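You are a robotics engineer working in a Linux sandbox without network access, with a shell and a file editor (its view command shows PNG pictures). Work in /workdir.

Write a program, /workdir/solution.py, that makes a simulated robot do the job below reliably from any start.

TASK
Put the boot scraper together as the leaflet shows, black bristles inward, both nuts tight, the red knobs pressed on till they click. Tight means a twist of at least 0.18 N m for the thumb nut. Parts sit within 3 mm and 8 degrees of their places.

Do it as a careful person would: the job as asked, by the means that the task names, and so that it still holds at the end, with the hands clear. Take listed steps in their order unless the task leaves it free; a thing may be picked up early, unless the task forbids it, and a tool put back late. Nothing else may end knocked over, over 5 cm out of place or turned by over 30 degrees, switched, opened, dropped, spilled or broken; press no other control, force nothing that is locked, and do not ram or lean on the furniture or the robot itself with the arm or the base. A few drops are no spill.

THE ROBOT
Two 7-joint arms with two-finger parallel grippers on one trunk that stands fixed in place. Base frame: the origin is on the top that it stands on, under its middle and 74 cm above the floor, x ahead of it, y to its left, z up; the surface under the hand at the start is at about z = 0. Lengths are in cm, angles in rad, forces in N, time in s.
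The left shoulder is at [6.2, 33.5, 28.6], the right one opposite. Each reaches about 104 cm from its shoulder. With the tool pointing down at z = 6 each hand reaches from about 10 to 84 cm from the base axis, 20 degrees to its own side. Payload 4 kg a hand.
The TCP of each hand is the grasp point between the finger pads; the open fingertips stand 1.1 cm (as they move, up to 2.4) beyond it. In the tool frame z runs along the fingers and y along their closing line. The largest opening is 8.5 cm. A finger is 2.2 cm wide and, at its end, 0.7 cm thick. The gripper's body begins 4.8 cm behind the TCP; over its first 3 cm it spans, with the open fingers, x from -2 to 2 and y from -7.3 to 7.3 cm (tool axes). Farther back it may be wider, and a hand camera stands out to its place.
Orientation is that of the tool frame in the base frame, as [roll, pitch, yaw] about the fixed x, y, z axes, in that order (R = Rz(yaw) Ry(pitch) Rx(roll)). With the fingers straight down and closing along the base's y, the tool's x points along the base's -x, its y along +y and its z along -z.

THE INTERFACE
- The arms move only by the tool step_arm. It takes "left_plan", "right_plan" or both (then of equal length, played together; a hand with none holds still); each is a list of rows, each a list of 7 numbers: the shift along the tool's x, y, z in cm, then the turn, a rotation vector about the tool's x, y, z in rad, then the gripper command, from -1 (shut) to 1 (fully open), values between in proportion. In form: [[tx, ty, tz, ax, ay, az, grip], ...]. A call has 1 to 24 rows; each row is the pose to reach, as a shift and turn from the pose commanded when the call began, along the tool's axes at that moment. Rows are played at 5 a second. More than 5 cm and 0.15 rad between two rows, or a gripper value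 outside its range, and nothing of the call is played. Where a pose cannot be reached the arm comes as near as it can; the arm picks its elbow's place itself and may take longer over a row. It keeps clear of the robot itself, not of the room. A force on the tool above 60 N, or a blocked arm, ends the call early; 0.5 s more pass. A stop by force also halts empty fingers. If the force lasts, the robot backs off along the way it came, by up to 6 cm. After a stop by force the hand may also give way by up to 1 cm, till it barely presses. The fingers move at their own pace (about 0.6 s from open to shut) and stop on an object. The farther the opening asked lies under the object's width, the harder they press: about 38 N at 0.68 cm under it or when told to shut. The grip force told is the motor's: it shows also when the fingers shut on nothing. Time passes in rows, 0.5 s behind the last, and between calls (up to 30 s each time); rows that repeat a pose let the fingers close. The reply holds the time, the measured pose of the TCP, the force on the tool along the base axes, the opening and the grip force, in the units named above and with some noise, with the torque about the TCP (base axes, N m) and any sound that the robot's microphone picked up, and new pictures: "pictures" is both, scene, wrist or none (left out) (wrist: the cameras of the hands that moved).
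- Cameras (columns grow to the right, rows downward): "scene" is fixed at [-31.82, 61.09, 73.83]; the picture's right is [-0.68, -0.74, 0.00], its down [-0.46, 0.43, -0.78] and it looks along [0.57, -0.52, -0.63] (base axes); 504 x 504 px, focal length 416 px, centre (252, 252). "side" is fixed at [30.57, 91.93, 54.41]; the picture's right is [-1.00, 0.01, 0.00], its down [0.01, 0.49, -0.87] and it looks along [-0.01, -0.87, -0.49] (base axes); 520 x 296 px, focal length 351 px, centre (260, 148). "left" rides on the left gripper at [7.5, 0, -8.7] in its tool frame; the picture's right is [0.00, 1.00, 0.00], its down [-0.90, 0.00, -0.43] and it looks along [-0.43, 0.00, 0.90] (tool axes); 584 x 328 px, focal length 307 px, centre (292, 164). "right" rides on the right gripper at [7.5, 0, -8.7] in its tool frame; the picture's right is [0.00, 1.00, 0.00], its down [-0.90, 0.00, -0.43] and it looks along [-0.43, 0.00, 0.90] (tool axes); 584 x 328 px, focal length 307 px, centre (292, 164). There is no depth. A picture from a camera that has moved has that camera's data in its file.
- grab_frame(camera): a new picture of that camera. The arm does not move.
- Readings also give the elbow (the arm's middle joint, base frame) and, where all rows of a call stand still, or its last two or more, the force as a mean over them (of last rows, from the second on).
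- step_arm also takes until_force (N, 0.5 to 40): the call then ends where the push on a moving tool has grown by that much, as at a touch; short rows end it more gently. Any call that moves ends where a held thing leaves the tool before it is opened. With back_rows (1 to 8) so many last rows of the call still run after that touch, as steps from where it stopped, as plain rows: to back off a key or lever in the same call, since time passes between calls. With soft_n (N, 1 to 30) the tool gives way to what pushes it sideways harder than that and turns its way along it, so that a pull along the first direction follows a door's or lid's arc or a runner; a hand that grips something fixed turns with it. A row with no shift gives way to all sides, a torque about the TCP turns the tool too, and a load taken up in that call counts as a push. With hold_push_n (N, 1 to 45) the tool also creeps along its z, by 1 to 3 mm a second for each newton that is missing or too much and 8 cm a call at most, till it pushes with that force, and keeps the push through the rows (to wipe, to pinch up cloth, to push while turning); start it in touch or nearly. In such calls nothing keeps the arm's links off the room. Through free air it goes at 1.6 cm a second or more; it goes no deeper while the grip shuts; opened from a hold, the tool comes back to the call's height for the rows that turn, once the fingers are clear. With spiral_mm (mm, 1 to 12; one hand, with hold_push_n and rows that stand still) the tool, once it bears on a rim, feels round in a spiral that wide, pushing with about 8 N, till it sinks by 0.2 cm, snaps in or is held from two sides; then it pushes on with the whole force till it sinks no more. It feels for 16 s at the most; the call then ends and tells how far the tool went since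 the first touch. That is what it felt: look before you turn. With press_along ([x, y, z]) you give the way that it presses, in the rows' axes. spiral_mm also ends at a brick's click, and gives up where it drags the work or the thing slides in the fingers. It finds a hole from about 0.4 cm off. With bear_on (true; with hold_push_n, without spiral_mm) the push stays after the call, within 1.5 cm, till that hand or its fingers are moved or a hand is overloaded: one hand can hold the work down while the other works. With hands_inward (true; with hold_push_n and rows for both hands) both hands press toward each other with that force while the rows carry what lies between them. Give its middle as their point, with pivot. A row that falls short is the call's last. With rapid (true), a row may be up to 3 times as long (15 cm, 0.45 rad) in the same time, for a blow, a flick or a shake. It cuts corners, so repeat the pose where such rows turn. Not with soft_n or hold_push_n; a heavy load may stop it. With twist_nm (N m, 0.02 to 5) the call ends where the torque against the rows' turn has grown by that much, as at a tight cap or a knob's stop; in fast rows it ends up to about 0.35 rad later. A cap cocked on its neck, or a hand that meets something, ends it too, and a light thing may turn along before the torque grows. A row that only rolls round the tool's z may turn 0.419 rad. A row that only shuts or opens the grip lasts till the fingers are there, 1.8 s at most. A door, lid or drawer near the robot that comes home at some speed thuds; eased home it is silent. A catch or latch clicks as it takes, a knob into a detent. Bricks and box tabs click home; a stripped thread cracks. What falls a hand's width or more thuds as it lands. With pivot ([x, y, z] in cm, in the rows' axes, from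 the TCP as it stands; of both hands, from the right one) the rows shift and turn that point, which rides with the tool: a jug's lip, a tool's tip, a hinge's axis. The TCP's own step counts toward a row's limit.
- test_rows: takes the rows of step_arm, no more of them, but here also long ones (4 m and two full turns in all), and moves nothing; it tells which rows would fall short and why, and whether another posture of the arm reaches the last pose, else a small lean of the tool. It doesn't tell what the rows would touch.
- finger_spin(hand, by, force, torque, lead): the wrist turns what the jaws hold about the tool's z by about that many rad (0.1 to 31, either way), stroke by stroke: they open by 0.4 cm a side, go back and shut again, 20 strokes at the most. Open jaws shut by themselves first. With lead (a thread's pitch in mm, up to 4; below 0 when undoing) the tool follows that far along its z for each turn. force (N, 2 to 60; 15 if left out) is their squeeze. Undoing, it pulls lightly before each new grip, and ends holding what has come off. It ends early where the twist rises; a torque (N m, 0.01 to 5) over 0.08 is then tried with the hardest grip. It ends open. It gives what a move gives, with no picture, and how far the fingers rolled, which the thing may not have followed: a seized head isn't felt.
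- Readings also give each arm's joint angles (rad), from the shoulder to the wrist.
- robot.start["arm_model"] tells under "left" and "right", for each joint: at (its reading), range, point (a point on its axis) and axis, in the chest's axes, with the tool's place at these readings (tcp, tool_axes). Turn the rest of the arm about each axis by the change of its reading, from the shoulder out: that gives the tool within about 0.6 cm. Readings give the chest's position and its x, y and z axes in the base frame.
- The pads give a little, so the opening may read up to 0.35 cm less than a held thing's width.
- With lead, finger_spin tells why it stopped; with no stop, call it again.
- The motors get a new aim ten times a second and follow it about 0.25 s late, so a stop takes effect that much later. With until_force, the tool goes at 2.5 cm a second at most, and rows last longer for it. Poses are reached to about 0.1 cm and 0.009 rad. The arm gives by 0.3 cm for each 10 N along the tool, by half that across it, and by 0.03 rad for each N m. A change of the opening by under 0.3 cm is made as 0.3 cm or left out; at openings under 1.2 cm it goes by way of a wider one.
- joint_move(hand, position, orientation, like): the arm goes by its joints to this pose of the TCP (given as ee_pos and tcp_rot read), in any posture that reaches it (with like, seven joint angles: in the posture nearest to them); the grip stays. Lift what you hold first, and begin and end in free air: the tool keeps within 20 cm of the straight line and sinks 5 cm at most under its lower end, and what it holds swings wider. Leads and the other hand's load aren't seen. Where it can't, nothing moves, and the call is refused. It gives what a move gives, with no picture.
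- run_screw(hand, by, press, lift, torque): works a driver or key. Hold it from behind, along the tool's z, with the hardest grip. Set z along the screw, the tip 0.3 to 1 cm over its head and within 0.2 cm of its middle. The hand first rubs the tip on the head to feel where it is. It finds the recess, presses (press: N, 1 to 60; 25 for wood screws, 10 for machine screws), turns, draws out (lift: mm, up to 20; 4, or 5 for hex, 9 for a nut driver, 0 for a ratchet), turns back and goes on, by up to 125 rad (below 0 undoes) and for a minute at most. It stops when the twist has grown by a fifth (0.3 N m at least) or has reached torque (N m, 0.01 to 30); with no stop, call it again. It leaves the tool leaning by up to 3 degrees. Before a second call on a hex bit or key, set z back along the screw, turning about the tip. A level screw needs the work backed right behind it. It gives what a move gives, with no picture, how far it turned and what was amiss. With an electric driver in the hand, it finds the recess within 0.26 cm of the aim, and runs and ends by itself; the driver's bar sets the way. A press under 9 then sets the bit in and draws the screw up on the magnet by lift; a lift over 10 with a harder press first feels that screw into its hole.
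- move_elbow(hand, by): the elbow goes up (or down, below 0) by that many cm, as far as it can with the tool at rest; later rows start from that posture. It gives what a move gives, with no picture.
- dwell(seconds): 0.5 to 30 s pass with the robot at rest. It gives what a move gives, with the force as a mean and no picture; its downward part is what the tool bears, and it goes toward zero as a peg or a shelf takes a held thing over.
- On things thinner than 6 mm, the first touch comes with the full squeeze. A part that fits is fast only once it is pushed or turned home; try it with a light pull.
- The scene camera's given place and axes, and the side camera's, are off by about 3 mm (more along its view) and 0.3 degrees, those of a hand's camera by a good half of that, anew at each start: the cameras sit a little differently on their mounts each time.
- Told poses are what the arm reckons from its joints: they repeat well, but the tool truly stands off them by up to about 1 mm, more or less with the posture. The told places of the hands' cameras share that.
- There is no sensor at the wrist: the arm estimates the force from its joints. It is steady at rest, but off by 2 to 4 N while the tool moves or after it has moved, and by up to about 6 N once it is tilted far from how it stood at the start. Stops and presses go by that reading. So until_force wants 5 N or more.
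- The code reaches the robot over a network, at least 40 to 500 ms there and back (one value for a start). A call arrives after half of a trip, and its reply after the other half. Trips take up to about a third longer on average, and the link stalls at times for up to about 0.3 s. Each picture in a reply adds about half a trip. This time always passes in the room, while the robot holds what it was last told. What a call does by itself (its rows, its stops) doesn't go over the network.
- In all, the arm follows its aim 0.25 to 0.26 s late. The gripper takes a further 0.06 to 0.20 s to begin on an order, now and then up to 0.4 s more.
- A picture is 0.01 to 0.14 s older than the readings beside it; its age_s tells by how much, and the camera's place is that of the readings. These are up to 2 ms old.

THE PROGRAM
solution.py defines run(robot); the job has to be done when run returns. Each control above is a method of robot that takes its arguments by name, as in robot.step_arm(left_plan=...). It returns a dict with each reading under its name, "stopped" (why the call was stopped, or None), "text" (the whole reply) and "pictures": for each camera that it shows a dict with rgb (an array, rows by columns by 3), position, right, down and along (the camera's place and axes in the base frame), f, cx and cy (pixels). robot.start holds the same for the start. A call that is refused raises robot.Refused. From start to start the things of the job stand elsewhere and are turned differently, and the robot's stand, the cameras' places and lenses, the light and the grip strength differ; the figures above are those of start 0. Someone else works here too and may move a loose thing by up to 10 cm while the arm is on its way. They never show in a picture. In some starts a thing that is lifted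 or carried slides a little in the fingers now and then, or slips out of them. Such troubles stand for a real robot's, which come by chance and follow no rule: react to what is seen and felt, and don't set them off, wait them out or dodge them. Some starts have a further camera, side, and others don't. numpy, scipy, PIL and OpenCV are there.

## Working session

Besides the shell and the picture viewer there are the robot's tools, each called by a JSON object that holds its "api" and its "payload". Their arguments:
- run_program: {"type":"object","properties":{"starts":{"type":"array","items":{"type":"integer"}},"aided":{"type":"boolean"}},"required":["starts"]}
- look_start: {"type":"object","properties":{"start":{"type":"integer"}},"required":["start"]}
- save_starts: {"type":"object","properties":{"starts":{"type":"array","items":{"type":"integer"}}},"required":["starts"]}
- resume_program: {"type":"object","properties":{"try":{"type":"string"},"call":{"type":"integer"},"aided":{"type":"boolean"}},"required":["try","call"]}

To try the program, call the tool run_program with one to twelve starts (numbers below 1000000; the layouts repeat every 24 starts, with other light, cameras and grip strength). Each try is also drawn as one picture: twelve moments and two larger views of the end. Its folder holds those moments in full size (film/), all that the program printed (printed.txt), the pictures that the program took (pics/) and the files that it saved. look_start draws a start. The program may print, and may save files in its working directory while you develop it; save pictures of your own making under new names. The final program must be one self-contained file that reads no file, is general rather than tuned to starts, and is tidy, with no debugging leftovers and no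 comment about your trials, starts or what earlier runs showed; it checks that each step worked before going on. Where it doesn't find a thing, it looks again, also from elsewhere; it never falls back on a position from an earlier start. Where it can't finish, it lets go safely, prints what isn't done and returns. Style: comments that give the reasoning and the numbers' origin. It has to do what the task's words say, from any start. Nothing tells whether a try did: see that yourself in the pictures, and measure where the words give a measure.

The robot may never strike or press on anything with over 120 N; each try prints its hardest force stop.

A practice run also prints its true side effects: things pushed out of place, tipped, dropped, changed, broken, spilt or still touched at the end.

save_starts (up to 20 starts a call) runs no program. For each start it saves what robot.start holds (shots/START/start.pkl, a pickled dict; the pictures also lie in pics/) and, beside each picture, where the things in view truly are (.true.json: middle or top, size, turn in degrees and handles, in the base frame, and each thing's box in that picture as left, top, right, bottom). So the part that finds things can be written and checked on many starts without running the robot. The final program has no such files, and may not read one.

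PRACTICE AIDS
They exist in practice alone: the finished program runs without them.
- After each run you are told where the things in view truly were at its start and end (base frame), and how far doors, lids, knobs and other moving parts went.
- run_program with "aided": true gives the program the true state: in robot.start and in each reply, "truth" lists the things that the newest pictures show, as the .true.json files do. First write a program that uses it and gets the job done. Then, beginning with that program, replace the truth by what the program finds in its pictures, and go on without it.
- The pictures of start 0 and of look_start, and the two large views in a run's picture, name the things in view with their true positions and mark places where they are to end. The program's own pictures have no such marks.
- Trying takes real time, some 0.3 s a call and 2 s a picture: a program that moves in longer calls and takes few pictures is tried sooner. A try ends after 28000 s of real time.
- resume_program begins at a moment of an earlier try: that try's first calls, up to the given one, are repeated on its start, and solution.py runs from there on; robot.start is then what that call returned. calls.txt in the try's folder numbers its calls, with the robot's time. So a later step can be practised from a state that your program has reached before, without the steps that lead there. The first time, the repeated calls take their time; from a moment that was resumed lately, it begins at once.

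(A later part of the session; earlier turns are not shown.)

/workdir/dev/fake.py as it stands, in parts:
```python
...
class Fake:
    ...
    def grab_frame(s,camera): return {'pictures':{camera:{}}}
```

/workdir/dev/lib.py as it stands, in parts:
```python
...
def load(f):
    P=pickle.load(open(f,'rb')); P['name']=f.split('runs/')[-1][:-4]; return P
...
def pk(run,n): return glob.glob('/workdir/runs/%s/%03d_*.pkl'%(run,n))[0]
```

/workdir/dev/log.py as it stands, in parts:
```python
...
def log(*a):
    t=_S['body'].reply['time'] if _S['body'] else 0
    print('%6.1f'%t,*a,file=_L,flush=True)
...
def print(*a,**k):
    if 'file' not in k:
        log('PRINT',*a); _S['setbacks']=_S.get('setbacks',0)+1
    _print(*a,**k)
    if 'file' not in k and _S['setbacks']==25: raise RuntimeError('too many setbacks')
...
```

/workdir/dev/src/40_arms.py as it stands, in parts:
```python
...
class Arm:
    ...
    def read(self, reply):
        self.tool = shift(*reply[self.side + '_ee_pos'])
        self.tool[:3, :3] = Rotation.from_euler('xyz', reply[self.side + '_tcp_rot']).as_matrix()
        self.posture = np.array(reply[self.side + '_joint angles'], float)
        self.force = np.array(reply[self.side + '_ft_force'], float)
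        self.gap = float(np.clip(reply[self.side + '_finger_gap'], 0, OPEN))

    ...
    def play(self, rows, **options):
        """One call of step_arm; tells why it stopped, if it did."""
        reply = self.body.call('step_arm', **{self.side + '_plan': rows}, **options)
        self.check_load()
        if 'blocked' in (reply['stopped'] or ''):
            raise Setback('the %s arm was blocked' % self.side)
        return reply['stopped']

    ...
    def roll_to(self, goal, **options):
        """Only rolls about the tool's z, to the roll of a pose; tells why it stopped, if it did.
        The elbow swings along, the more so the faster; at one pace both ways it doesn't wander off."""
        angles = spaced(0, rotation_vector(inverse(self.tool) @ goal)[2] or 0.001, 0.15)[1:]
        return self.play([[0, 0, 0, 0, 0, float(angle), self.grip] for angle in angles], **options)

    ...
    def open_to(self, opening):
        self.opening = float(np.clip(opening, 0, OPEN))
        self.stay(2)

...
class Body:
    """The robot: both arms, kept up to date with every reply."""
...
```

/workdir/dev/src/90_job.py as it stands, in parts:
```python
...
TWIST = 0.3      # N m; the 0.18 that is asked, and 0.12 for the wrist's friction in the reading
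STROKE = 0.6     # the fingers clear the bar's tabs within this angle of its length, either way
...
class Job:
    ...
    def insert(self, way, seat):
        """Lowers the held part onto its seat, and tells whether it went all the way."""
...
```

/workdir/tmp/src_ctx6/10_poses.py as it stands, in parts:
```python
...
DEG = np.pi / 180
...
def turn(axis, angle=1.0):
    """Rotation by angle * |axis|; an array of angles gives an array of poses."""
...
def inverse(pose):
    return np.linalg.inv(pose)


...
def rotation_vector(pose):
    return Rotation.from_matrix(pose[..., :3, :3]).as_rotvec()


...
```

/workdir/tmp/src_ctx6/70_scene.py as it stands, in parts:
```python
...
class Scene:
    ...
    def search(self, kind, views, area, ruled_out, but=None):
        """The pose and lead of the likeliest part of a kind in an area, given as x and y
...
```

```bash
cd /workdir && sed -n 244,268p runs/019_start8/log.txt | cut -c1-170; echo; sed -n 462,482p runs/019_start10/log.txt | cut -c1-170; echo; sed -n 62,84p runs/019_start23/log.txt | cut -c1-170;  sed -n 108,128p runs/019_start23/log.txt | cut -c1-170
```

```text
 324.8     view 045_confirm
 324.8    base_in -> [-0.09 -0.15  0.01  0.03  0.11  0.01] cpu 0.1
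 324.8    confirm [ 0.03  0.03  0.29 -0.45  4.03 -0.13] True 2
 324.8    confirm -> True clamp bar err [ 0.05  0.22 -0.  ] tilt 0/2 cpu 0.6
 324.8 examine thumb nut at [-13.6 -22.1   2.1] tilt 18
 328.0       joint l 0 {'dq': 0.08} [35.25 21.48 39.77] F [-1.8 -1.2 -1.8] Mz 0.09 gap 4.81 el [ 6. 33. 71.] 
 330.6       joint l 0 {'dq': 0.02} [20.03 -6.83 12.2 ] F [ 1.3 -0.3 -1.4] Mz 0.09 gap 4.81 el [20.  9. 61.] 
 330.6     view 046_examine
 333.7       joint l 0 {'dq': 0.07} [13.9  -5.8  13.15] F [ 2.3  0.1 -0.3] Mz 0.12 gap 4.81 el [ 8. 15. 67.] 
 333.7     view 047_examine
 333.7    examine -> thumb nut at [-13.5 -22.5   2. ] tilt 2 err [0.02 0.04 0.04] tilt 2/0 cpu 1.1
 333.7 take thumb nut left slant 2 open +1.4 hold [-0.    0.    3.21]
 336.8       step_ l 2 {} [13.95 -5.82 13.15] F [ 2.3  0.2 -1.3] Mz 0.1 gap 4.00 el [ 8. 15. 67.] 
 338.7       joint l 0 {'dq': 0.03} [15.84 -6.01 11.45] F [ 0.7 -0.7 -0.4] Mz -0.06 gap 4.00 el [12. 15. 66.] 
 338.7     view 048_take
 341.7       step_ l 2 {'until_force': 12} [15.66 -5.98  6.9 ] F [-0.1 -0.5  1.2] Mz 0.01 gap 4.00 el [13. 12. 64.] 
 343.4       step_ l 5 {'until_force': 12} [15.95 -6.41  4.96] F [ 1.4 -0.6  9.9] Mz 0.27 gap 4.08 el [13. 10. 63.] 
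 344.9       step_ l 2 {} [15.71 -6.23  4.41] F [-0.4  0.   0. ] Mz 0.0 gap 0.00 el [13.  9. 63.] 
 346.3       step_ l 2 {} [15.71 -6.23  4.42] F [-0.7 -0.3 -1. ] Mz -0.01 gap 4.00 el [13.  9. 63.] 
 347.5       step_ l 2 {} [15.77 -5.94 11.49] F [-0.9  1.  -1.1] Mz 0.09 gap 4.00 el [12. 15. 66.] 
 347.5    take SETBACK the fingers didn't shut on the thumb nut
 347.5    move SETBACK the fingers didn't shut on the thumb nut
 347.5 PRINT Setback: the fingers didn't shut on the thumb nut.
 347.5 survey 
 349.0       joint l 0 {'dq': 0.07} [15.77 -5.96 16.55] F [ 1.6 -0.3 -2.8] Mz 0.04 gap 4.00 el [11. 18. 68.] 

 720.2       joint r 0 {'dq': 0.02} [ 15.95 -13.98  10.77] F [ 2.5  1.9 -1.5] Mz -0.03 gap 4.65 el [ 22. -20.  65.] 
 720.2     view 059_examine
 720.2    examine -> thumb nut at [-21.6 -18.4   0.7] tilt 2 err [ 0.02  0.01 -0.06] tilt 2/0 cpu 3.5
 720.2 take thumb nut left slant 2 open +1.4 hold [-0.    0.    3.01]
 723.9       step_ l 2 {} [22.01 60.71 40.01] F [0.6 0.8 0.2] Mz -0.06 gap 3.95 el [ 6. 33. 71.] 
 727.1       joint r 0 {'dq': 0.04} [ 36.64 -33.91  23.1 ] F [-0.2  2.3 -0.2] Mz -0.03 gap 4.65 el [ 17. -35.  69.] 
 730.1       joint r 0 {'dq': 0.17} [ 21.96 -60.72  40.02] F [-0.4  1.  -0.2] Mz -0.08 gap 4.65 el [  6. -33.  71.] 
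 734.0       joint l 0 {'dq': 0.04} [48.36 24.27 29.22] F [0.2 3.5 0.4] Mz 0.02 gap 3.95 el [19. 29. 68.] 
 737.8       joint l 0 {'dq': 0.02} [ 12.61 -17.56  14.96] F [1.7 0.5 0.7] Mz 0.14 gap 3.95 el [10.  8. 62.] 
 739.1       joint l 0 {'dq': 0.01} [ 12.64 -17.55   9.89] F [-1.4  0.9  2.1] Mz 0.08 gap 3.95 el [10.  6. 60.] 
 739.1     view 060_take
 742.5       step_ l 2 {'until_force': 12} [ 12.51 -17.45   5.42] F [-1.8  0.8  2.6] Mz 0.08 gap 3.95 el [10.  4. 59.] 
 744.4       step_ l 5 {'until_force': 12} [ 12.47 -17.39   3.03] F [1.  1.3 1.2] Mz 0.21 gap 3.95 el [11.  3. 57.] 
 746.0       step_ l 2 {} [ 12.48 -17.41   3.04] F [0.8 1.3 1.1] Mz 0.21 gap 0.00 el [11.  3. 57.] 
 747.6       step_ l 2 {} [ 12.48 -17.41   3.04] F [0.8 1.4 1.2] Mz 0.21 gap 3.99 el [11.  3. 57.] 
 748.7       step_ l 2 {} [ 12.72 -17.6    9.94] F [-0.1  0.1 -0.8] Mz 0.01 gap 3.99 el [10.  6. 60.] 
 748.7    take SETBACK the fingers didn't shut on the thumb nut
 748.7    move SETBACK the fingers didn't shut on the thumb nut
 748.7 PRINT Setback: the fingers didn't shut on the thumb nut.
 748.7 survey 
 752.9       joint l 0 {'dq': 0.03} [27.91 33.51 33.27] F [-0.7  0.7 -1.4] Mz -0.07 gap 3.99 el [-5. 39. 69.] 

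 102.0    base_in -> [-0.05 -0.07 -0.1  -0.2   0.23 -0.03] cpu 0.1
 102.0    confirm [ 0.06 -0.02  0.03  0.89 -0.31 -0.27] True 2
 102.0    confirm -> True sole brush err [-0.06  0.17 -0.  ] tilt 0/0 cpu 0.5
 102.0 examine sole brush at [-7.  34.9  3.4] tilt 1
 106.0       joint l 0 {'dq': 0.02} [32.31 42.29 16.84] F [ 0.9 -1.9  2.6] Mz -0.13 gap 4.62 el [21. 28. 68.] 
 106.0     view 014_examine
 109.5       joint l 0 {'dq': 0.02} [26.87 50.67 17.6 ] F [-0.8 -2.1  0. ] Mz -0.02 gap 4.62 el [18. 38. 69.] 
 109.5     view 015_examine
 109.5    examine -> sole brush at [-7.  34.8  3.3] tilt 0 err [-0.   -0.09 -0.11] tilt 0/0 cpu 1.7
 109.5 take sole brush left slant 0 open +1.4 hold [-3.    0.    2.97]
 112.9       step_ l 2 {} [26.89 50.63 17.59] F [-0.8 -2.2 -0.1] Mz -0.01 gap 4.62 el [18. 38. 69.] 
 119.5       joint l 0 {'dq': 0.03} [29.98 45.86 11.02] F [ 0.3 -0.4  2.8] Mz 0.04 gap 4.62 el [16. 39. 69.] 
 119.5     view 016_take
 122.7       step_ l 2 {'until_force': 12} [29.93 45.95  6.61] F [-0.2 -0.8  2.2] Mz 0.14 gap 4.62 el [21. 41. 67.] 
 124.5       step_ l 5 {'until_force': 12} [29.96 46.07  4.02] F [0.7 0.4 3.2] Mz -0.06 gap 4.62 el [24. 43. 66.] 
 126.0       step_ l 2 {} [29.98 46.07  4.05] F [0.8 0.4 3.2] Mz -0.07 gap 0.00 el [24. 43. 66.] 
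 127.8       step_ l 2 {} [29.97 46.07  4.04] F [0.8 0.4 3.2] Mz -0.07 gap 4.51 el [24. 43. 66.] 
 129.0       step_ l 2 {} [30.04 46.01 11.09] F [1.5 0.4 0.6] Mz -0.17 gap 4.51 el [16. 39. 69.] 
 129.0    take SETBACK the fingers didn't shut on the sole brush
 129.0    move SETBACK the fingers didn't shut on the sole brush
 129.0 PRINT Setback: the fingers didn't shut on the sole brush.
 129.0 survey 
 131.8       joint l 0 {'dq': 0.01} [25.89 47.02 33.31] F [ 0.8 -0.8  0.8] Mz 0.03 gap 4.51 el [-2. 22. 68.] 
 186.2     view 024_examine
 191.0       joint l 0 {'dq': 0.03} [17.45 27.3  13.81] F [-2.1 -0.2  4.1] Mz -0.19 gap 4.51 el [23. 27. 66.] 
 191.0     view 025_examine
 191.0    examine -> sole brush at [-20.3  23.6   1.6] tilt 90 err [ 0.02 -0.04  0.01] tilt 90/90 cpu 1.4
 191.0 take sole brush left slant 50 open +1.4 hold [-6.47  2.32  2.18]
 198.0       step_ l 2 {} [17.47 27.3  13.81] F [-2.  -0.2  4.2] Mz -0.2 gap 5.74 el [23. 27. 66.] 
 204.9       joint l 0 {'dq': 0.02} [11.62 45.76 14.3 ] F [-0.6 -1.   2.7] Mz 0.01 gap 5.74 el [-4. 59. 60.] 
 206.3       joint l 0 {'dq': 0.03} [11.61 45.75  9.31] F [ 0.7 -0.1  1.7] Mz -0.12 gap 5.74 el [-5. 63. 56.] 
 207.4       step_ l 1 {'until_force': 15} [11.85 46.21  8.36] F [ 0.6 -0.1  2.9] Mz -0.09 gap 5.74 el [-5. 63. 56.] 
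 207.4     view 026_take
 210.7       step_ l 2 {'until_force': 12} [12.13 42.77  5.59] F [-0.7 -0.7  0.7] Mz 0.0 gap 5.74 el [-4. 65. 54.] 
 212.5       step_ l 5 {'until_force': 12} [12.44 40.93  3.87] F [ 0.  -1.2  1. ] Mz 0.09 gap 5.74 el [-4. 66. 52.] 
 214.5       step_ l 2 {} [12.44 40.97  3.89] F [ 0.  -1.4  0.8] Mz 0.07 gap 4.40 el [-4. 66. 52.] 
 216.1       step_ l 3 {'until_force': 15} [12.5  40.86  4.89] F [ 3.1 -1.5  3. ] Mz 0.1 gap 4.40 el [-4. 66. 53.] stopped in row 3 (left hand): the force on the tool cha
 217.3       step_ l 2 {'until_force': 8.0} [12.37 40.82  3.91] F [ 2.3 -2.6  5.9] Mz -0.11 gap 4.40 el [-4. 67. 52.] 
 218.6       step_ l 2 {} [12.39 40.98  3.7 ] F [ 1.2 -2.2  2. ] Mz -0.03 gap 5.81 el [-4. 67. 52.] 
 222.2       step_ l 8 {'until_force': 20} [11.69 46.13  8.53] F [ 1.8 -0.7  2.7] Mz -0.31 gap 5.81 el [-5. 63. 56.] 
 222.2    take SETBACK a sole brush is caught
 222.2    move SETBACK a sole brush is caught
 222.2 PRINT Setback: a sole brush is caught.
 222.2 survey 
```

```bash
cd /workdir && cat > tmp/t9.py <<'EOF'
import sys; sys.path.insert(0,'/workdir/dev')
from lib import *
for run,a,b,name in (('019_start8',47,56,'thumb nut'),('019_start10',59,68,'thumb nut'),('019_start23',15,23,'sole brush')):
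    print(run)
    for n in range(a,b):
        P=load(pk(run,n)); T=[(np.round(t['centre'],1).tolist(),t['yaw'],t['tilt']) for t in P['truth'] if t['name']==name]
        if T: print('  ',P['name'][-12:],T)
EOF
python3 tmp/t9.py | cut -c1-200
```

```text
019_start8
   /047_examine [([12.2, -1.5, 2.0], -72.0, 0), ([15.6, -6.3, 2.0], -113.0, 0)]
   rt8/048_take [([12.2, -1.5, 2.0], -72.0, 0), ([15.6, -6.3, 2.0], -113.0, 0)]
   8/049_survey [([12.2, -1.5, 2.0], -72.0, 0), ([19.4, -8.8, 2.0], -94.0, 0)]
   8/050_survey [([12.2, -1.5, 2.0], -72.0, 0), ([19.4, -8.8, 2.0], -94.0, 0)]
   8/051_survey [([12.2, -1.5, 2.0], -72.0, 0), ([19.4, -8.8, 2.0], -94.0, 0)]
   8/052_survey [([12.2, -1.5, 2.0], -72.0, 0), ([19.4, -8.8, 2.0], -94.0, 0)]
   8/053_survey [([12.2, -1.5, 2.0], -72.0, 0), ([19.4, -8.8, 2.0], -94.0, 0)]
   /054_examine [([12.2, -1.5, 2.0], -72.0, 0), ([19.4, -8.8, 2.0], -94.0, 0)]
   /055_examine [([12.2, -1.5, 2.0], -72.0, 0), ([19.4, -8.8, 2.0], -94.0, 0)]
019_start10
   /059_examine [([12.4, -17.3, 0.8], 159.0, 0), ([42.4, 1.0, 4.5], -151.0, 0)]
   t10/060_take [([12.4, -17.3, 0.8], 159.0, 0), ([42.4, 1.0, 4.5], -151.0, 0)]
   0/061_survey [([5.5, -23.7, 0.8], 159.0, 0), ([42.4, 1.0, 4.5], -151.0, 0)]
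   0/062_survey [([5.5, -23.7, 0.8], 159.0, 0), ([42.4, 1.0, 4.5], -151.0, 0)]
   0/063_survey [([5.5, -23.7, 0.8], 159.0, 0), ([42.4, 1.0, 4.5], -151.0, 0)]
   0/064_survey [([5.5, -23.7, 0.8], 159.0, 0), ([42.4, 1.0, 4.5], -151.0, 0)]
   0/065_survey [([5.5, -23.7, 0.8], 159.0, 0), ([42.4, 1.0, 4.5], -151.0, 0)]
   0/066_survey [([5.5, -23.7, 0.8], 159.0, 0), ([42.4, 1.0, 4.5], -151.0, 0)]
   0/067_survey [([5.5, -23.7, 0.8], 159.0, 0), ([42.4, 1.0, 4.5], -151.0, 0)]
019_start23
   /015_examine [([34.1, 10.9, 4.6], 90.0, 0), ([13.5, 34.5, 1.6], 8.0, 90), ([27.0, 46.0, 3.4], -90.0, 0)]
   t23/016_take [([34.1, 10.9, 4.6], 90.0, 0), ([13.5, 34.5, 1.6], 8.0, 90), ([27.0, 46.0, 3.4], -90.0, 0)]
   3/017_survey [([34.1, 10.9, 4.6], 90.0, 0), ([13.5, 34.5, 1.6], 8.0, 90), ([28.8, 37.2, 3.4], -84.0, 0)]
   3/018_survey [([34.1, 10.9, 4.6], 90.0, 0), ([13.5, 34.5, 1.6], 8.0, 90), ([28.8, 37.2, 3.4], -84.0, 0)]
   3/019_survey [([34.1, 10.9, 4.6], 90.0, 0), ([13.5, 34.5, 1.6], 8.0, 90), ([28.8, 37.2, 3.4], -84.0, 0)]
   3/020_survey [([34.1, 10.9, 4.6], 90.0, 0), ([13.5, 34.5, 1.6], 8.0, 90), ([28.8, 37.2, 3.4], -84.0, 0)]
   3/021_survey [([34.1, 10.9, 4.6], 90.0, 0), ([13.5, 34.5, 1.6], 8.0, 90), ([28.8, 37.2, 3.4], -84.0, 0)]
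   /022_confirm [([34.1, 10.9, 4.6], 90.0, 0), ([13.5, 34.5, 1.6], 8.0, 90), ([28.8, 37.2, 3.4], -84.0, 0)]
```

```bash
cd /workdir && grep -l crack runs/*/log.txt; grep -h "heard" runs/019*/log.txt | sed 's/.*heard/heard/' | cut -c1-80 | sort | uniq -c; for s in 2 7; do for n in $(grep -n "   tighten ->" runs/019_start$s/log.txt | cut -d: -f1); do sed -n "$((n-34)),$((n-8))p" runs/019_start$s/log.txt | grep -v "joint\|view\|base_in" | awk '{ $2=""; print }' | sed 's/stopped in row/ST/; s/(.*//; s/el \[.*\]//' | cut -c1-120 | tail -16; echo; done; done
```

```text
     23 heard: snap
590.6  r 9 {'twist_nm': 0.3} [42.39 11.08 6.69] F [1.2 0.6 0.1] Mz 0.09 gap 2.69 
591.8  r 2 {} [42.4 11.08 6.69] F [1.6 0.6 0.2] Mz 0.09 gap 3.16 
593.4  r 5 {} [42.4 11. 6.74] F [ 2.3 0.1 -0.6] Mz 0.03 gap 3.16 
594.9  r 5 {} [42.38 11.07 6.74] F [ 1.7 0.1 -0.3] Mz -0.13 gap 3.16 
596.1  r 2 {} [42.38 11.03 6.72] F [ 2.1 -0.7 -0.3] Mz -0.08 gap 2.69 
597.6  r 9 {'twist_nm': 0.3} [42.39 11.05 6.71] F [ 2. 1.5 -0.2] Mz -0.11 gap 2.69  ST 5 
598.8  r 2 {} [42.38 11.05 6.71] F [ 1.6 1. -0.1] Mz -0.03 gap 3.16 
600.0  r 3 {} [42.35 11.05 6.69] F [1.9 0.6 0.1] Mz 0.06 gap 3.16 
601.1  r 2 {} [42.37 11.02 6.71] F [2.4 0.5 0.3] Mz 0.12 gap 2.64 
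602.3  r 8 {'twist_nm': 0.3} [42.36 11.03 6.71] F [ 1.4 2.9 -0.5] Mz -0.24 gap 2.57  ST 3 
603.7  r 2 {} [42.36 11.03 6.7 ] F [ 1.3 3. -0.7] Mz 0.02 gap 3.16 
604.7  r 2 {} [42.36 11. 6.69] F [ 0.6 0.5 -0.6] Mz 0.0 gap 3.16 
606.0  r 2 {} [42.35 11.01 6.69] F [ 0.8 -0.1 0.4] Mz -0.2 gap 2.69 
607.4  r 9 {'twist_nm': 0.3} [42.34 11.03 6.69] F [1.1 1.8 0. ] Mz -0.22 gap 2.57  ST 4 
608.7  r 2 {} [42.34 11.03 6.68] F [ 1.2 1.2 -0.2] Mz 0.02 gap 3.16 
609.9  r 3 {} [42.27 11. 6.69] F [ 1.4 1. -0.6] Mz -0.02 gap 3.16 

944.7  l 9 {'twist_nm': 0.3} [25.71 10.96 6.7 ] F [ 0.1 -1.3 -0.6] Mz 0.07 gap 2.69 
945.9  l 2 {} [25.71 10.96 6.7 ] F [ 0.1 -1.8 -0.7] Mz 0.1 gap 3.16 
947.4  l 5 {} [25.76 10.87 6.69] F [ 0.9 -0.1 0.5] Mz 0.02 gap 3.16 
948.8  l 4 {} [25.83 10.9 6.78] F [0.2 1.2 0.3] Mz -0.04 gap 3.16 
950.0  l 2 {} [25.73 10.99 6.77] F [-0.5 3. -0.1] Mz -0.02 gap 2.69 
952.2  l 8 {'twist_nm': 0.3} [25.79 10.96 6.75] F [ 0.5 0.7 -0.6] Mz -0.2 gap 2.57  ST 7 
953.4  l 2 {} [25.79 10.96 6.75] F [ 0.5 -0.6 -1.5] Mz -0.07 gap 3.16 
955.2  l 6 {} [25.79 10.99 6.77] F [1.5 0.4 1.1] Mz -0.01 gap 3.16 
956.7  l 2 {} [25.76 11. 6.75] F [1.5 0.9 0.9] Mz -0.06 gap 2.69 
958.1  l 8 {'twist_nm': 0.3} [25.77 10.98 6.75] F [ 2.1 0.3 -1. ] Mz -0.37 gap 2.57  ST 4 
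959.3  l 2 {} [25.77 10.98 6.75] F [ 1.7 -0.2 -0.6] Mz -0.09 gap 3.16 
960.5  l 3 {} [25.77 10.98 6.71] F [ 1.1 -0.8 -1.3] Mz 0.02 gap 3.16 
961.8  l 2 {} [25.76 11. 6.72] F [ 0.6 -0.1 1.8] Mz 0.14 gap 2.69 
963.7  l 9 {'twist_nm': 0.3} [25.78 10.98 6.72] F [-0.5 -0.5 1. ] Mz -0.21 gap 2.57  ST 5 
964.9  l 2 {} [25.78 10.98 6.72] F [-0.1 -0.5 0.7] Mz 0.09 gap 3.16 
965.8  l 2 {} [25.78 10.99 6.72] F [ 0.2 0.9 -0.2] Mz 0.02 gap 3.16 

801.8  r 8 {'twist_nm': 0.3} [ 42.35 -19.03 6.74] F [ 1.5 0.6 -0.4] Mz -0.06 gap 2.69 
803.0  r 2 {} [ 42.35 -19.03 6.73] F [ 1.5 0.1 -0.4] Mz -0.03 gap 3.20 
804.7  r 5 {} [ 42.29 -19.11 6.8 ] F [ 1.4 -0.8 -1.4] Mz 0.04 gap 3.20 
806.1  r 4 {} [ 42.33 -19.09 6.82] F [ 0.4 -0.4 -1.1] Mz 0.11 gap 3.20 
807.4  r 2 {} [ 42.31 -19.08 6.79] F [-0.3 0.4 -1. ] Mz 0.13 gap 2.69 
809.9  r 8 {'twist_nm': 0.3} [ 42.38 -19.08 6.77] F [ 0.7 1.3 -0.7] Mz -0.17 gap 2.58  ST 8 
811.2  r 2 {} [ 42.38 -19.08 6.76] F [ 0.1 -0.1 -0.6] Mz -0.12 gap 3.20 
813.5  r 8 {} [ 42.32 -19. 6.75] F [ 0.9 -0.1 -1.7] Mz -0.13 gap 3.20 
814.7  r 2 {} [ 42.32 -19.06 6.75] F [ 1. 0.8 -1.3] Mz -0.3 gap 2.65 
815.7  r 9 {'twist_nm': 0.3} [ 42.33 -19.06 6.74] F [ 0.8 -0.2 -1.4] Mz -0.2 gap 2.65  ST 2 
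816.9  r 2 {} [ 42.33 -19.06 6.74] F [ 0.9 -0.5 -1.5] Mz -0.06 gap 3.23 
818.0  r 1 {} [ 42.33 -19.06 6.74] F [ 0.8 -0.4 -1.4] Mz -0.06 gap 3.23 
819.2  r 2 {} [ 42.33 -19.06 6.74] F [ 1.4 -0.6 -1.4] Mz -0.17 gap 2.65 
821.3  r 8 {'twist_nm': 0.3} [ 42.32 -19.05 6.7 ] F [ 1.1 -0.7 -0.6] Mz -0.08 gap 2.58  ST 6 
822.6  r 2 {} [ 42.32 -19.05 6.7 ] F [ 1. -1. -0.8] Mz -0.05 gap 3.20 
823.5  r 1 {} [ 42.32 -19.04 6.67] F [ 0.5 1. -2. ] Mz -0.1 gap 3.20 

1156.6  l 8 {'twist_nm': 0.3} [ 25.69 -19.2 6.74] F [-1.8 4.6 1.4] Mz 0.17 gap 2.69 
1158.2  l 2 {} [ 25.69 -19.2 6.74] F [0.7 2.1 0.9] Mz -0.1 gap 3.20 
1160.7  l 8 {} [ 25.79 -19.31 6.77] F [ 0.4 -0.7 1.7] Mz 0.02 gap 3.20 
1162.0  l 2 {} [ 25.69 -19.18 6.76] F [-1.5 2.3 2.2] Mz 0.05 gap 2.69 
1163.5  l 8 {'twist_nm': 0.3} [ 25.65 -19.2 6.75] F [0.6 1.4 2.3] Mz -0.29 gap 2.55  ST 3 
1164.8  l 2 {} [ 25.65 -19.2 6.75] F [1.6 0.5 2.1] Mz -0.08 gap 3.20 
1166.1  l 3 {} [ 25.68 -19.2 6.76] F [1.5 0.1 2.8] Mz 0.01 gap 3.20 
1167.3  l 2 {} [ 25.68 -19.2 6.79] F [ 1.7 -1.2 3.1] Mz 0.03 gap 2.69 
1168.3  l 9 {'twist_nm': 0.3} [ 25.66 -19.21 6.79] F [-1.5 0.4 5.1] Mz -0.32 gap 2.69  ST 2 
1169.6  l 2 {} [ 25.66 -19.21 6.79] F [-0.8 0.2 3.8] Mz -0.15 gap 3.16 
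1170.5  l 1 {} [ 25.67 -19.21 6.78] F [-0.7 2. 2.2] Mz -0.13 gap 3.16 
1172.0  l 2 {} [ 25.67 -19.21 6.8 ] F [-0.7 2.4 2.3] Mz -0.14 gap 2.69 
1173.3  l 9 {'twist_nm': 0.3} [ 25.66 -19.2 6.8 ] F [1.7 1.4 2.1] Mz -0.24 gap 2.55  ST 3 
1174.6  l 2 {} [ 25.66 -19.2 6.8 ] F [1.4 0.5 1. ] Mz -0.06 gap 3.20 
1175.9  l 3 {} [ 25.65 -19.21 6.8 ] F [1.2 0.1 1.6] Mz 0.07 gap 3.20 
1179.0  l 6 {'until_force': 20} [ 25.64 -19.19 12.76] F [0.6 1.2 1.7] Mz -0.09 gap 3.20 
```

```bash
cd /workdir && cat dev/build.sh && ls runs | tail -15 && awk '{for(i=1;i<=NF;i++) if ($i+0>=585 && $i+0<=600) {print; break}}' runs/019_start2/calls.txt | cut -c1-140 | head -30; head -5 runs/019_start2/calls.txt | cut -c1-160
```

```text
#!/bin/bash
cd /workdir; cat dev/src/*.py "$@" > solution.py; python3 -c "import ast;ast.parse(open('solution.py').read())" && wc -l solution.py
016_start6
017_start1
018_start1
019_start0
019_start1
019_start10
019_start11
019_start14
019_start18
019_start2
019_start22
019_start23
019_start7
019_start8
019_start9
335 586.9 s step_arm
336 588.2 s step_arm
337 590.6 s step_arm
338 591.8 s step_arm
339 593.4 s step_arm
340 594.9 s step_arm
341 596.1 s step_arm
342 597.6 s step_arm
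343 598.8 s step_arm
344 600.0 s step_arm
585 1013.4 s step_arm
586 1013.4 s grab_frame
587 1016.0 s joint_move
588 1017.2 s joint_move
589 1017.2 s grab_frame
590 1019.9 s joint_move
591 1020.0 s grab_frame
592 1022.7 s joint_move
593 1022.8 s grab_frame
594 1025.1 s step_arm
595 1031.0 s joint_move
596 1031.1 s test_rows
597 1031.1 s grab_frame
598 1033.7 s step_arm
599 1035.3 s step_arm
600 1037.1 s step_arm
1 8.3 s joint_move
2 11.0 s joint_move
3 11.1 s grab_frame
4 13.2 s joint_move
5 13.2 s grab_frame
```

```bash
cd /workdir && cat > tmp/x_nut.py <<'EOF'

def run(robot):
    np.set_printoptions(precision=2,suppress=True,linewidth=200)
    body=Body(robot); arm=body.arms[1]; arm.opening=3.2
    tool=arm.tool@turn(Z,-STROKE)
    def rep(tag):
        r=robot.grab_frame(camera='right')
        T=[t for t in r['truth'] if t['name']=='thumb nut' and t['centre'][2]>4]
        print('%-6s roll %6.1f Mz %5.2f gap %.2f'%(tag,rotation_vector(inverse(tool)@arm.tool)[2]/DEG,body.reply['right_moment'][2],arm.gap),[(t['yaw'],t['centre'][2]) for t in T])
    rep('start')
    stops=[]
    while sum(stops[-4:])<3:
        arm.open_to(3.2); arm.roll_to(tool@turn(Z,-STROKE)); arm.open_to(0); rep('shut')
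        stops.append(bool(arm.roll_to(tool@turn(Z,STROKE),twist_nm=TWIST))); rep('ST' if stops[-1] else 'free')
    arm.open_to(3.2); rep('open')
    arm.roll_to(tool@turn(Z,-STROKE)); arm.open_to(0); rep('shut')
    for k in range(26):
        arm.play([[0,0,0,0,0,0.025,-1]]*2); rep('step')
    arm.open_to(3.2); rep('open')
EOF
dev/build.sh tmp/x_nut.py
```

```text
2249 solution.py
```

{"api": "resume_program", "payload": {"try": "019_start2", "call": 338, "aided": true}}

```text
start 2: the program ran to its end; ended at 642 s after 78 calls; force stops 0; side effects: none; picture: runs/020_start2/film.png
truly, at the start (base frame, cm): sole brush middle [23.1, 31.6, 3.4], turned -113.0 degrees; sole brush middle [27.0, 39.0, 3.4], turned -90.0 degrees; sole brush middle [27.0, 46.0, 3.4], turned -90.0 degrees; clamp bar middle [39.9, 38.0, 3.5], turned -90.0 degrees; clamp bar middle [45.5, 38.0, 3.5], turned 90.0 degrees; side brush middle [30.2, -12.5, 2.9], turned -180.0 degrees; side brush middle [38.2, -26.0, 2.9], turned -53.0 degrees; side brush middle [41.7, -12.5, 2.9], turned -180.0 degrees; side brush middle [48.6, -17.4, 2.9], turned 4.0 degrees; thumb nut middle [19.3, -34.0, 1.1], turned 137.0 degrees; red knob middle [12.3, -18.5, 1.1], turned -154.0 degrees; thumb nut middle [16.1, -12.8, 1.3], turned -35.0 degrees; red knob middle [23.8, -15.0, 2.3], turned -170.0 degrees; boot scraper leaflet middle [61.3, 11.0, 13.3], turned -90.0 degrees; boot scraper base middle [34.0, 11.0, 8.3], turned -90.0 degrees; boot scraper board middle [34.0, 11.0, 1.0], turned -90.0 degrees
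truly, at the end (base frame, cm): sole brush middle [33.9, 11.0, 4.6], turned -90.0 degrees; sole brush middle [34.1, 6.0, 4.6], turned -90.0 degrees; sole brush middle [34.1, 16.0, 4.6], turned -90.0 degrees; clamp bar middle [26.1, 11.1, 4.9], turned -90.0 degrees; clamp bar middle [41.9, 11.1, 4.9], turned 90.0 degrees; side brush middle [30.2, -12.5, 2.9], turned -180.0 degrees; side brush middle [38.2, -26.0, 2.9], turned -53.0 degrees; side brush middle [41.7, -12.5, 2.9], turned -180.0 degrees; side brush middle [48.6, -17.4, 2.9], turned 4.0 degrees; thumb nut middle [42.4, 11.0, 4.5], turned -173.0 degrees; red knob middle [12.3, -18.5, 1.1], turned -154.0 degrees; thumb nut middle [16.1, -12.8, 1.2], turned -31.0 degrees; red knob middle [23.8, -15.0, 2.3], turned -170.0 degrees; boot scraper base middle [34.0, 11.0, 8.3], turned -90.0 degrees; boot scraper board middle [34.0, 11.0, 1.0], turned -90.0 degrees; boot scraper leaflet middle [61.3, 11.0, 13.3], turned -90.0 degrees
start  roll   34.4 Mz  0.09 gap 3.16 [(-128.0, 4.5)]
shut   roll  -34.3 Mz -0.07 gap 2.69 [(-128.0, 4.5)]
ST     roll  -10.5 Mz  0.07 gap 2.69 [(-151.0, 4.5)]
shut   roll  -34.0 Mz -0.15 gap 2.64 [(-151.0, 4.5)]
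ST     roll  -21.9 Mz -0.19 gap 2.57 [(-158.0, 4.5)]
shut   roll  -34.3 Mz  0.05 gap 2.69 [(-158.0, 4.5)]
ST     roll  -21.6 Mz -0.34 gap 2.57 [(-158.0, 4.5)]
open   roll  -22.2 Mz -0.06 gap 3.16 [(-158.0, 4.5)]
shut   roll  -34.1 Mz -0.21 gap 2.69 [(-158.0, 4.5)]
step   roll  -33.2 Mz  0.11 gap 2.69 [(-158.0, 4.5)]
step   roll  -31.6 Mz -0.02 gap 2.69 [(-158.0, 4.5)]
step   roll  -30.1 Mz  0.19 gap 2.64 [(-158.0, 4.5)]
step   roll  -28.5 Mz  0.13 gap 2.64 [(-158.0, 4.5)]
step   roll  -27.2 Mz  0.07 gap 2.64 [(-158.0, 4.5)]
step   roll  -25.6 Mz -0.19 gap 2.60 [(-158.0, 4.5)]
step   roll  -24.3 Mz  0.06 gap 2.60 [(-158.0, 4.5)]
step   roll  -23.2 Mz  0.12 gap 2.57 [(-158.0, 4.5)]
step   roll  -21.8 Mz  0.12 gap 2.57 [(-158.0, 4.5)]
step   roll  -20.4 Mz  0.43 gap 2.57 [(-159.0, 4.5)]
step   roll  -19.2 Mz  0.16 gap 2.57 [(-160.0, 4.5)]
step   roll  -17.8 Mz  0.42 gap 2.57 [(-161.0, 4.5)]
step   roll  -16.2 Mz  0.45 gap 2.60 [(-162.0, 4.5)]
step   roll  -15.0 Mz  0.54 gap 2.60 [(-163.0, 4.5)]
step   roll  -13.3 Mz  0.53 gap 2.60 [(-165.0, 4.5)]
step   roll  -12.0 Mz  0.43 gap 2.60 [(-166.0, 4.5)]
step   roll  -10.7 Mz  0.34 gap 2.60 [(-167.0, 4.5)]
step   roll   -9.2 Mz  0.41 gap 2.60 [(-168.0, 4.5)]
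step   roll   -7.9 Mz  0.53 gap 2.60 [(-169.0, 4.5)]
step   roll   -6.2 Mz  0.17 gap 2.60 [(-170.0, 4.5)]
step   roll   -5.1 Mz  0.30 gap 2.60 [(-171.0, 4.5)]
step   roll   -3.8 Mz  0.57 gap 2.64 [(-171.0, 4.5)]
step   roll   -2.3 Mz  0.41 gap 2.64 [(-172.0, 4.5)]
step   roll   -0.9 Mz  0.45 gap 2.64 [(-172.0, 4.5)]
step   roll    0.7 Mz  0.30 gap 2.64 [(-172.0, 4.5)]
step   roll    2.3 Mz  0.41 gap 2.69 [(-173.0, 4.5)]
open   roll    2.9 Mz -0.05 gap 3.25 [(-173.0, 4.5)]
```

```bash
cd /workdir && cat > tmp/x_nut.py <<'EOF'

def run(robot):
    np.set_printoptions(precision=2,suppress=True,linewidth=200)
    body=Body(robot); arm=body.arms[1]; arm.opening=3.2
    tool=arm.tool@turn(Z,-STROKE)
    def rep(tag):
        r=robot.grab_frame(camera='right')
        T=[t for t in r['truth'] if t['name']=='thumb nut' and t['centre'][2]>4]
        print('%-6s roll %6.1f Mz %5.2f gap %.2f grip %.0f'%(tag,rotation_vector(inverse(tool)@arm.tool)[2]/DEG,body.reply['right_moment'][2],arm.gap,body.reply['right_finger_force']),[t['yaw'] for t in T],re.findall('heard.*',body.reply['text']))
    stops=[]
    while sum(stops[-4:])<3:
        arm.open_to(3.2); arm.roll_to(tool@turn(Z,-STROKE)); arm.open_to(0)
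        stops.append(bool(arm.roll_to(tool@turn(Z,STROKE),twist_nm=TWIST))); rep('ST' if stops[-1] else 'free')
    for tw in (0.6,0.6,0.6,2,2):
        arm.open_to(3.2); arm.roll_to(tool@turn(Z,-STROKE)); arm.open_to(0)
        s=arm.roll_to(tool@turn(Z,STROKE),twist_nm=tw); rep('%.1f%s'%(tw,'ST' if s else ''))
    arm.open_to(3.2); rep('open')
    arm.roll_to(tool@turn(Z,STROKE)); arm.open_to(0); rep('shut')
    M=[]
    for k in range(14):
        for j in range(3): arm.play([[0,0,0,0,0,-0.025,-1]]*2); M.append(body.reply['right_moment'][2])
        rep('undo'); print('      mean %.2f'%np.mean(M[-3:]))
    arm.open_to(3.2); rep('open')
EOF
dev/build.sh tmp/x_nut.py
```

```text
2253 solution.py
```

{"api": "resume_program", "payload": {"try": "019_start2", "call": 338, "aided": true}}

```text
start 2: the program ran to its end; ended at 687 s after 103 calls; force stops 0; side effects: none; picture: runs/021_start2/film.png
truly, at the start (base frame, cm): sole brush middle [23.1, 31.6, 3.4], turned -113.0 degrees; sole brush middle [27.0, 39.0, 3.4], turned -90.0 degrees; sole brush middle [27.0, 46.0, 3.4], turned -90.0 degrees; clamp bar middle [39.9, 38.0, 3.5], turned -90.0 degrees; clamp bar middle [45.5, 38.0, 3.5], turned 90.0 degrees; side brush middle [30.2, -12.5, 2.9], turned -180.0 degrees; side brush middle [38.2, -26.0, 2.9], turned -53.0 degrees; side brush middle [41.7, -12.5, 2.9], turned -180.0 degrees; side brush middle [48.6, -17.4, 2.9], turned 4.0 degrees; thumb nut middle [19.3, -34.0, 1.1], turned 137.0 degrees; red knob middle [12.3, -18.5, 1.1], turned -154.0 degrees; thumb nut middle [16.1, -12.8, 1.3], turned -35.0 degrees; red knob middle [23.8, -15.0, 2.3], turned -170.0 degrees; boot scraper leaflet middle [61.3, 11.0, 13.3],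 turned -90.0 degrees; boot scraper base middle [34.0, 11.0, 8.3], turned -90.0 degrees; boot scraper board middle [34.0, 11.0, 1.0], turned -90.0 degrees
truly, at the end (base frame, cm): sole brush middle [33.9, 11.0, 4.6], turned -90.0 degrees; sole brush middle [34.1, 6.0, 4.6], turned -90.0 degrees; sole brush middle [34.1, 16.0, 4.6], turned -90.0 degrees; clamp bar middle [26.1, 11.1, 4.9], turned -90.0 degrees; clamp bar middle [41.9, 11.1, 4.9], turned 90.0 degrees; side brush middle [30.2, -12.5, 2.9], turned -180.0 degrees; side brush middle [38.2, -26.0, 2.9], turned -53.0 degrees; side brush middle [41.7, -12.5, 2.9], turned -180.0 degrees; side brush middle [48.6, -17.4, 2.9], turned 4.0 degrees; thumb nut middle [42.4, 11.0, 4.5], turned -120.0 degrees; red knob middle [12.3, -18.5, 1.1], turned -154.0 degrees; thumb nut middle [16.1, -12.8, 1.2], turned -31.0 degrees; red knob middle [23.8, -15.0, 2.3], turned -170.0 degrees; boot scraper base middle [34.0, 11.0, 8.3], turned -90.0 degrees; boot scraper board middle [34.0, 11.0, 1.0], turned -90.0 degrees; boot scraper leaflet middle [61.3, 11.0, 13.3], turned -90.0 degrees
ST     roll   -4.9 Mz -0.17 gap 2.69 grip 46 [-152.0] []
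ST     roll  -22.7 Mz -0.18 gap 2.57 grip 45 [-157.0] []
ST     roll  -17.9 Mz -0.29 gap 2.57 grip 46 [-163.0] []
0.6ST  roll   -3.2 Mz  0.05 gap 2.64 grip 46 [-172.0] []
0.6    roll   33.3 Mz  0.52 gap 2.64 grip 46 [-173.0] []
0.6ST  roll   -2.7 Mz  0.04 gap 2.60 grip 46 [-173.0] []
2.0    roll   33.6 Mz  0.48 gap 2.60 grip 46 [-174.0] []
2.0    roll   33.7 Mz  0.67 gap 2.60 grip 46 [-174.0] []
open   roll   34.6 Mz  0.01 gap 3.20 grip 0 [-174.0] []
shut   roll   34.4 Mz  0.09 gap 2.60 grip 46 [-174.0] []
undo   roll   30.5 Mz -0.08 gap 2.57 grip 46 [-174.0] []
      mean -0.02
undo   roll   26.6 Mz -0.32 gap 2.60 grip 46 [-173.0] []
      mean -0.29
undo   roll   22.2 Mz -0.37 gap 2.60 grip 46 [-170.0] []
      mean -0.33
undo   roll   17.6 Mz -0.18 gap 2.60 grip 45 [-166.0] []
      mean -0.19
undo   roll   13.6 Mz -0.22 gap 2.60 grip 46 [-162.0] []
      mean -0.22
undo   roll    8.9 Mz -0.11 gap 2.60 grip 46 [-157.0] []
      mean -0.14
undo   roll    4.7 Mz  0.01 gap 2.60 grip 46 [-152.0] []
      mean -0.04
undo   roll    0.0 Mz  0.09 gap 2.60 grip 47 [-147.0] []
      mean -0.03
undo   roll   -4.0 Mz -0.07 gap 2.60 grip 46 [-142.0] []
      mean 0.04
undo   roll   -8.4 Mz -0.01 gap 2.60 grip 46 [-137.0] []
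      mean -0.02
undo   roll  -12.7 Mz -0.01 gap 2.60 grip 45 [-133.0] []
      mean -0.01
undo   roll  -17.0 Mz -0.05 gap 2.57 grip 46 [-128.0] []
      mean -0.04
undo   roll  -21.5 Mz -0.08 gap 2.57 grip 46 [-124.0] []
      mean -0.06
undo   roll  -25.8 Mz -0.04 gap 2.57 grip 46 [-120.0] []
      mean -0.04
open   roll  -25.8 Mz -0.01 gap 3.16 grip 0 [-120.0] []
```

```bash
cd /workdir && cat > tmp/t10.py <<'EOF'
import sys,re; sys.path.insert(0,'/workdir/dev')
from lib import *
for d in sorted(glob.glob('/workdir/runs/019_start*')):
    L=open(d+'/log.txt').read().split('\n'); out=[]; cur=None
    for l in L:
        if re.match(r'\s*[\d.]+ tighten',l): cur=[]
        elif cur is not None and 'twist_nm' in l: cur.append((float(re.search(r'Mz (\S+)',l)[1]),'stopped' in l))
        elif cur is not None and re.match(r'\s*[\d.]+    tighten',l):
            f=np.array([m for m,s in cur[:-4] if not s]); 
            if len(f)>5: out.append('n%d m%.2f sd%.2f mx%.2f fs%d'%(len(cur),f.mean(),f.std(),f.max(),sum(s for m,s in cur[:-4])))
            cur=None
    F=[load(f) for f in sorted(glob.glob(d+'/*_hand.pkl'))[:12:3]]
    print(d[-8:],out,[round(P['read'][P['side']+'_finger_force']) for P in F])
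EOF
python3 tmp/t10.py
```

```text
9_start0 ['n29 m0.00 sd0.06 mx0.11 fs0', 'n33 m0.18 sd0.07 mx0.30 fs0'] [38, 38, 38, 38]
9_start1 ['n33 m-0.04 sd0.05 mx0.08 fs0', 'n33 m-0.04 sd0.05 mx0.04 fs0'] [49, 50, 50, 50]
_start10 ['n33 m0.06 sd0.06 mx0.17 fs0', 'n33 m0.04 sd0.06 mx0.16 fs0'] [44, 43, 43, 44]
_start11 ['n33 m0.06 sd0.05 mx0.14 fs2', 'n33 m0.05 sd0.07 mx0.21 fs1'] [38, 38, 38, 38]
_start14 ['n32 m0.02 sd0.09 mx0.20 fs0', 'n33 m-0.01 sd0.07 mx0.11 fs0'] [50, 50, 50, 49]
_start18 ['n34 m0.13 sd0.08 mx0.28 fs3', 'n33 m0.11 sd0.07 mx0.24 fs0'] [37, 37, 37, 36]
9_start2 ['n33 m0.01 sd0.08 mx0.17 fs0', 'n33 m0.04 sd0.07 mx0.19 fs0'] [46, 46, 46, 45]
_start22 ['n33 m0.13 sd0.08 mx0.29 fs0', 'n34 m0.07 sd0.08 mx0.24 fs2'] [42, 41, 42, 41]
_start23 ['n30 m0.09 sd0.06 mx0.24 fs0', 'n32 m0.12 sd0.06 mx0.26 fs0'] [47, 47, 47, 46]
9_start7 ['n33 m-0.04 sd0.07 mx0.11 fs0', 'n34 m-0.01 sd0.06 mx0.16 fs0'] [37, 37, 36, 37]
9_start8 ['n35 m0.02 sd0.10 mx0.23 fs5', 'n34 m-0.01 sd0.10 mx0.16 fs2'] [50, 51, 51, 51]
9_start9 ['n29 m0.07 sd0.07 mx0.24 fs0', 'n37 m-0.11 sd0.10 mx0.13 fs4'] [41, 41, 41, 40]
```

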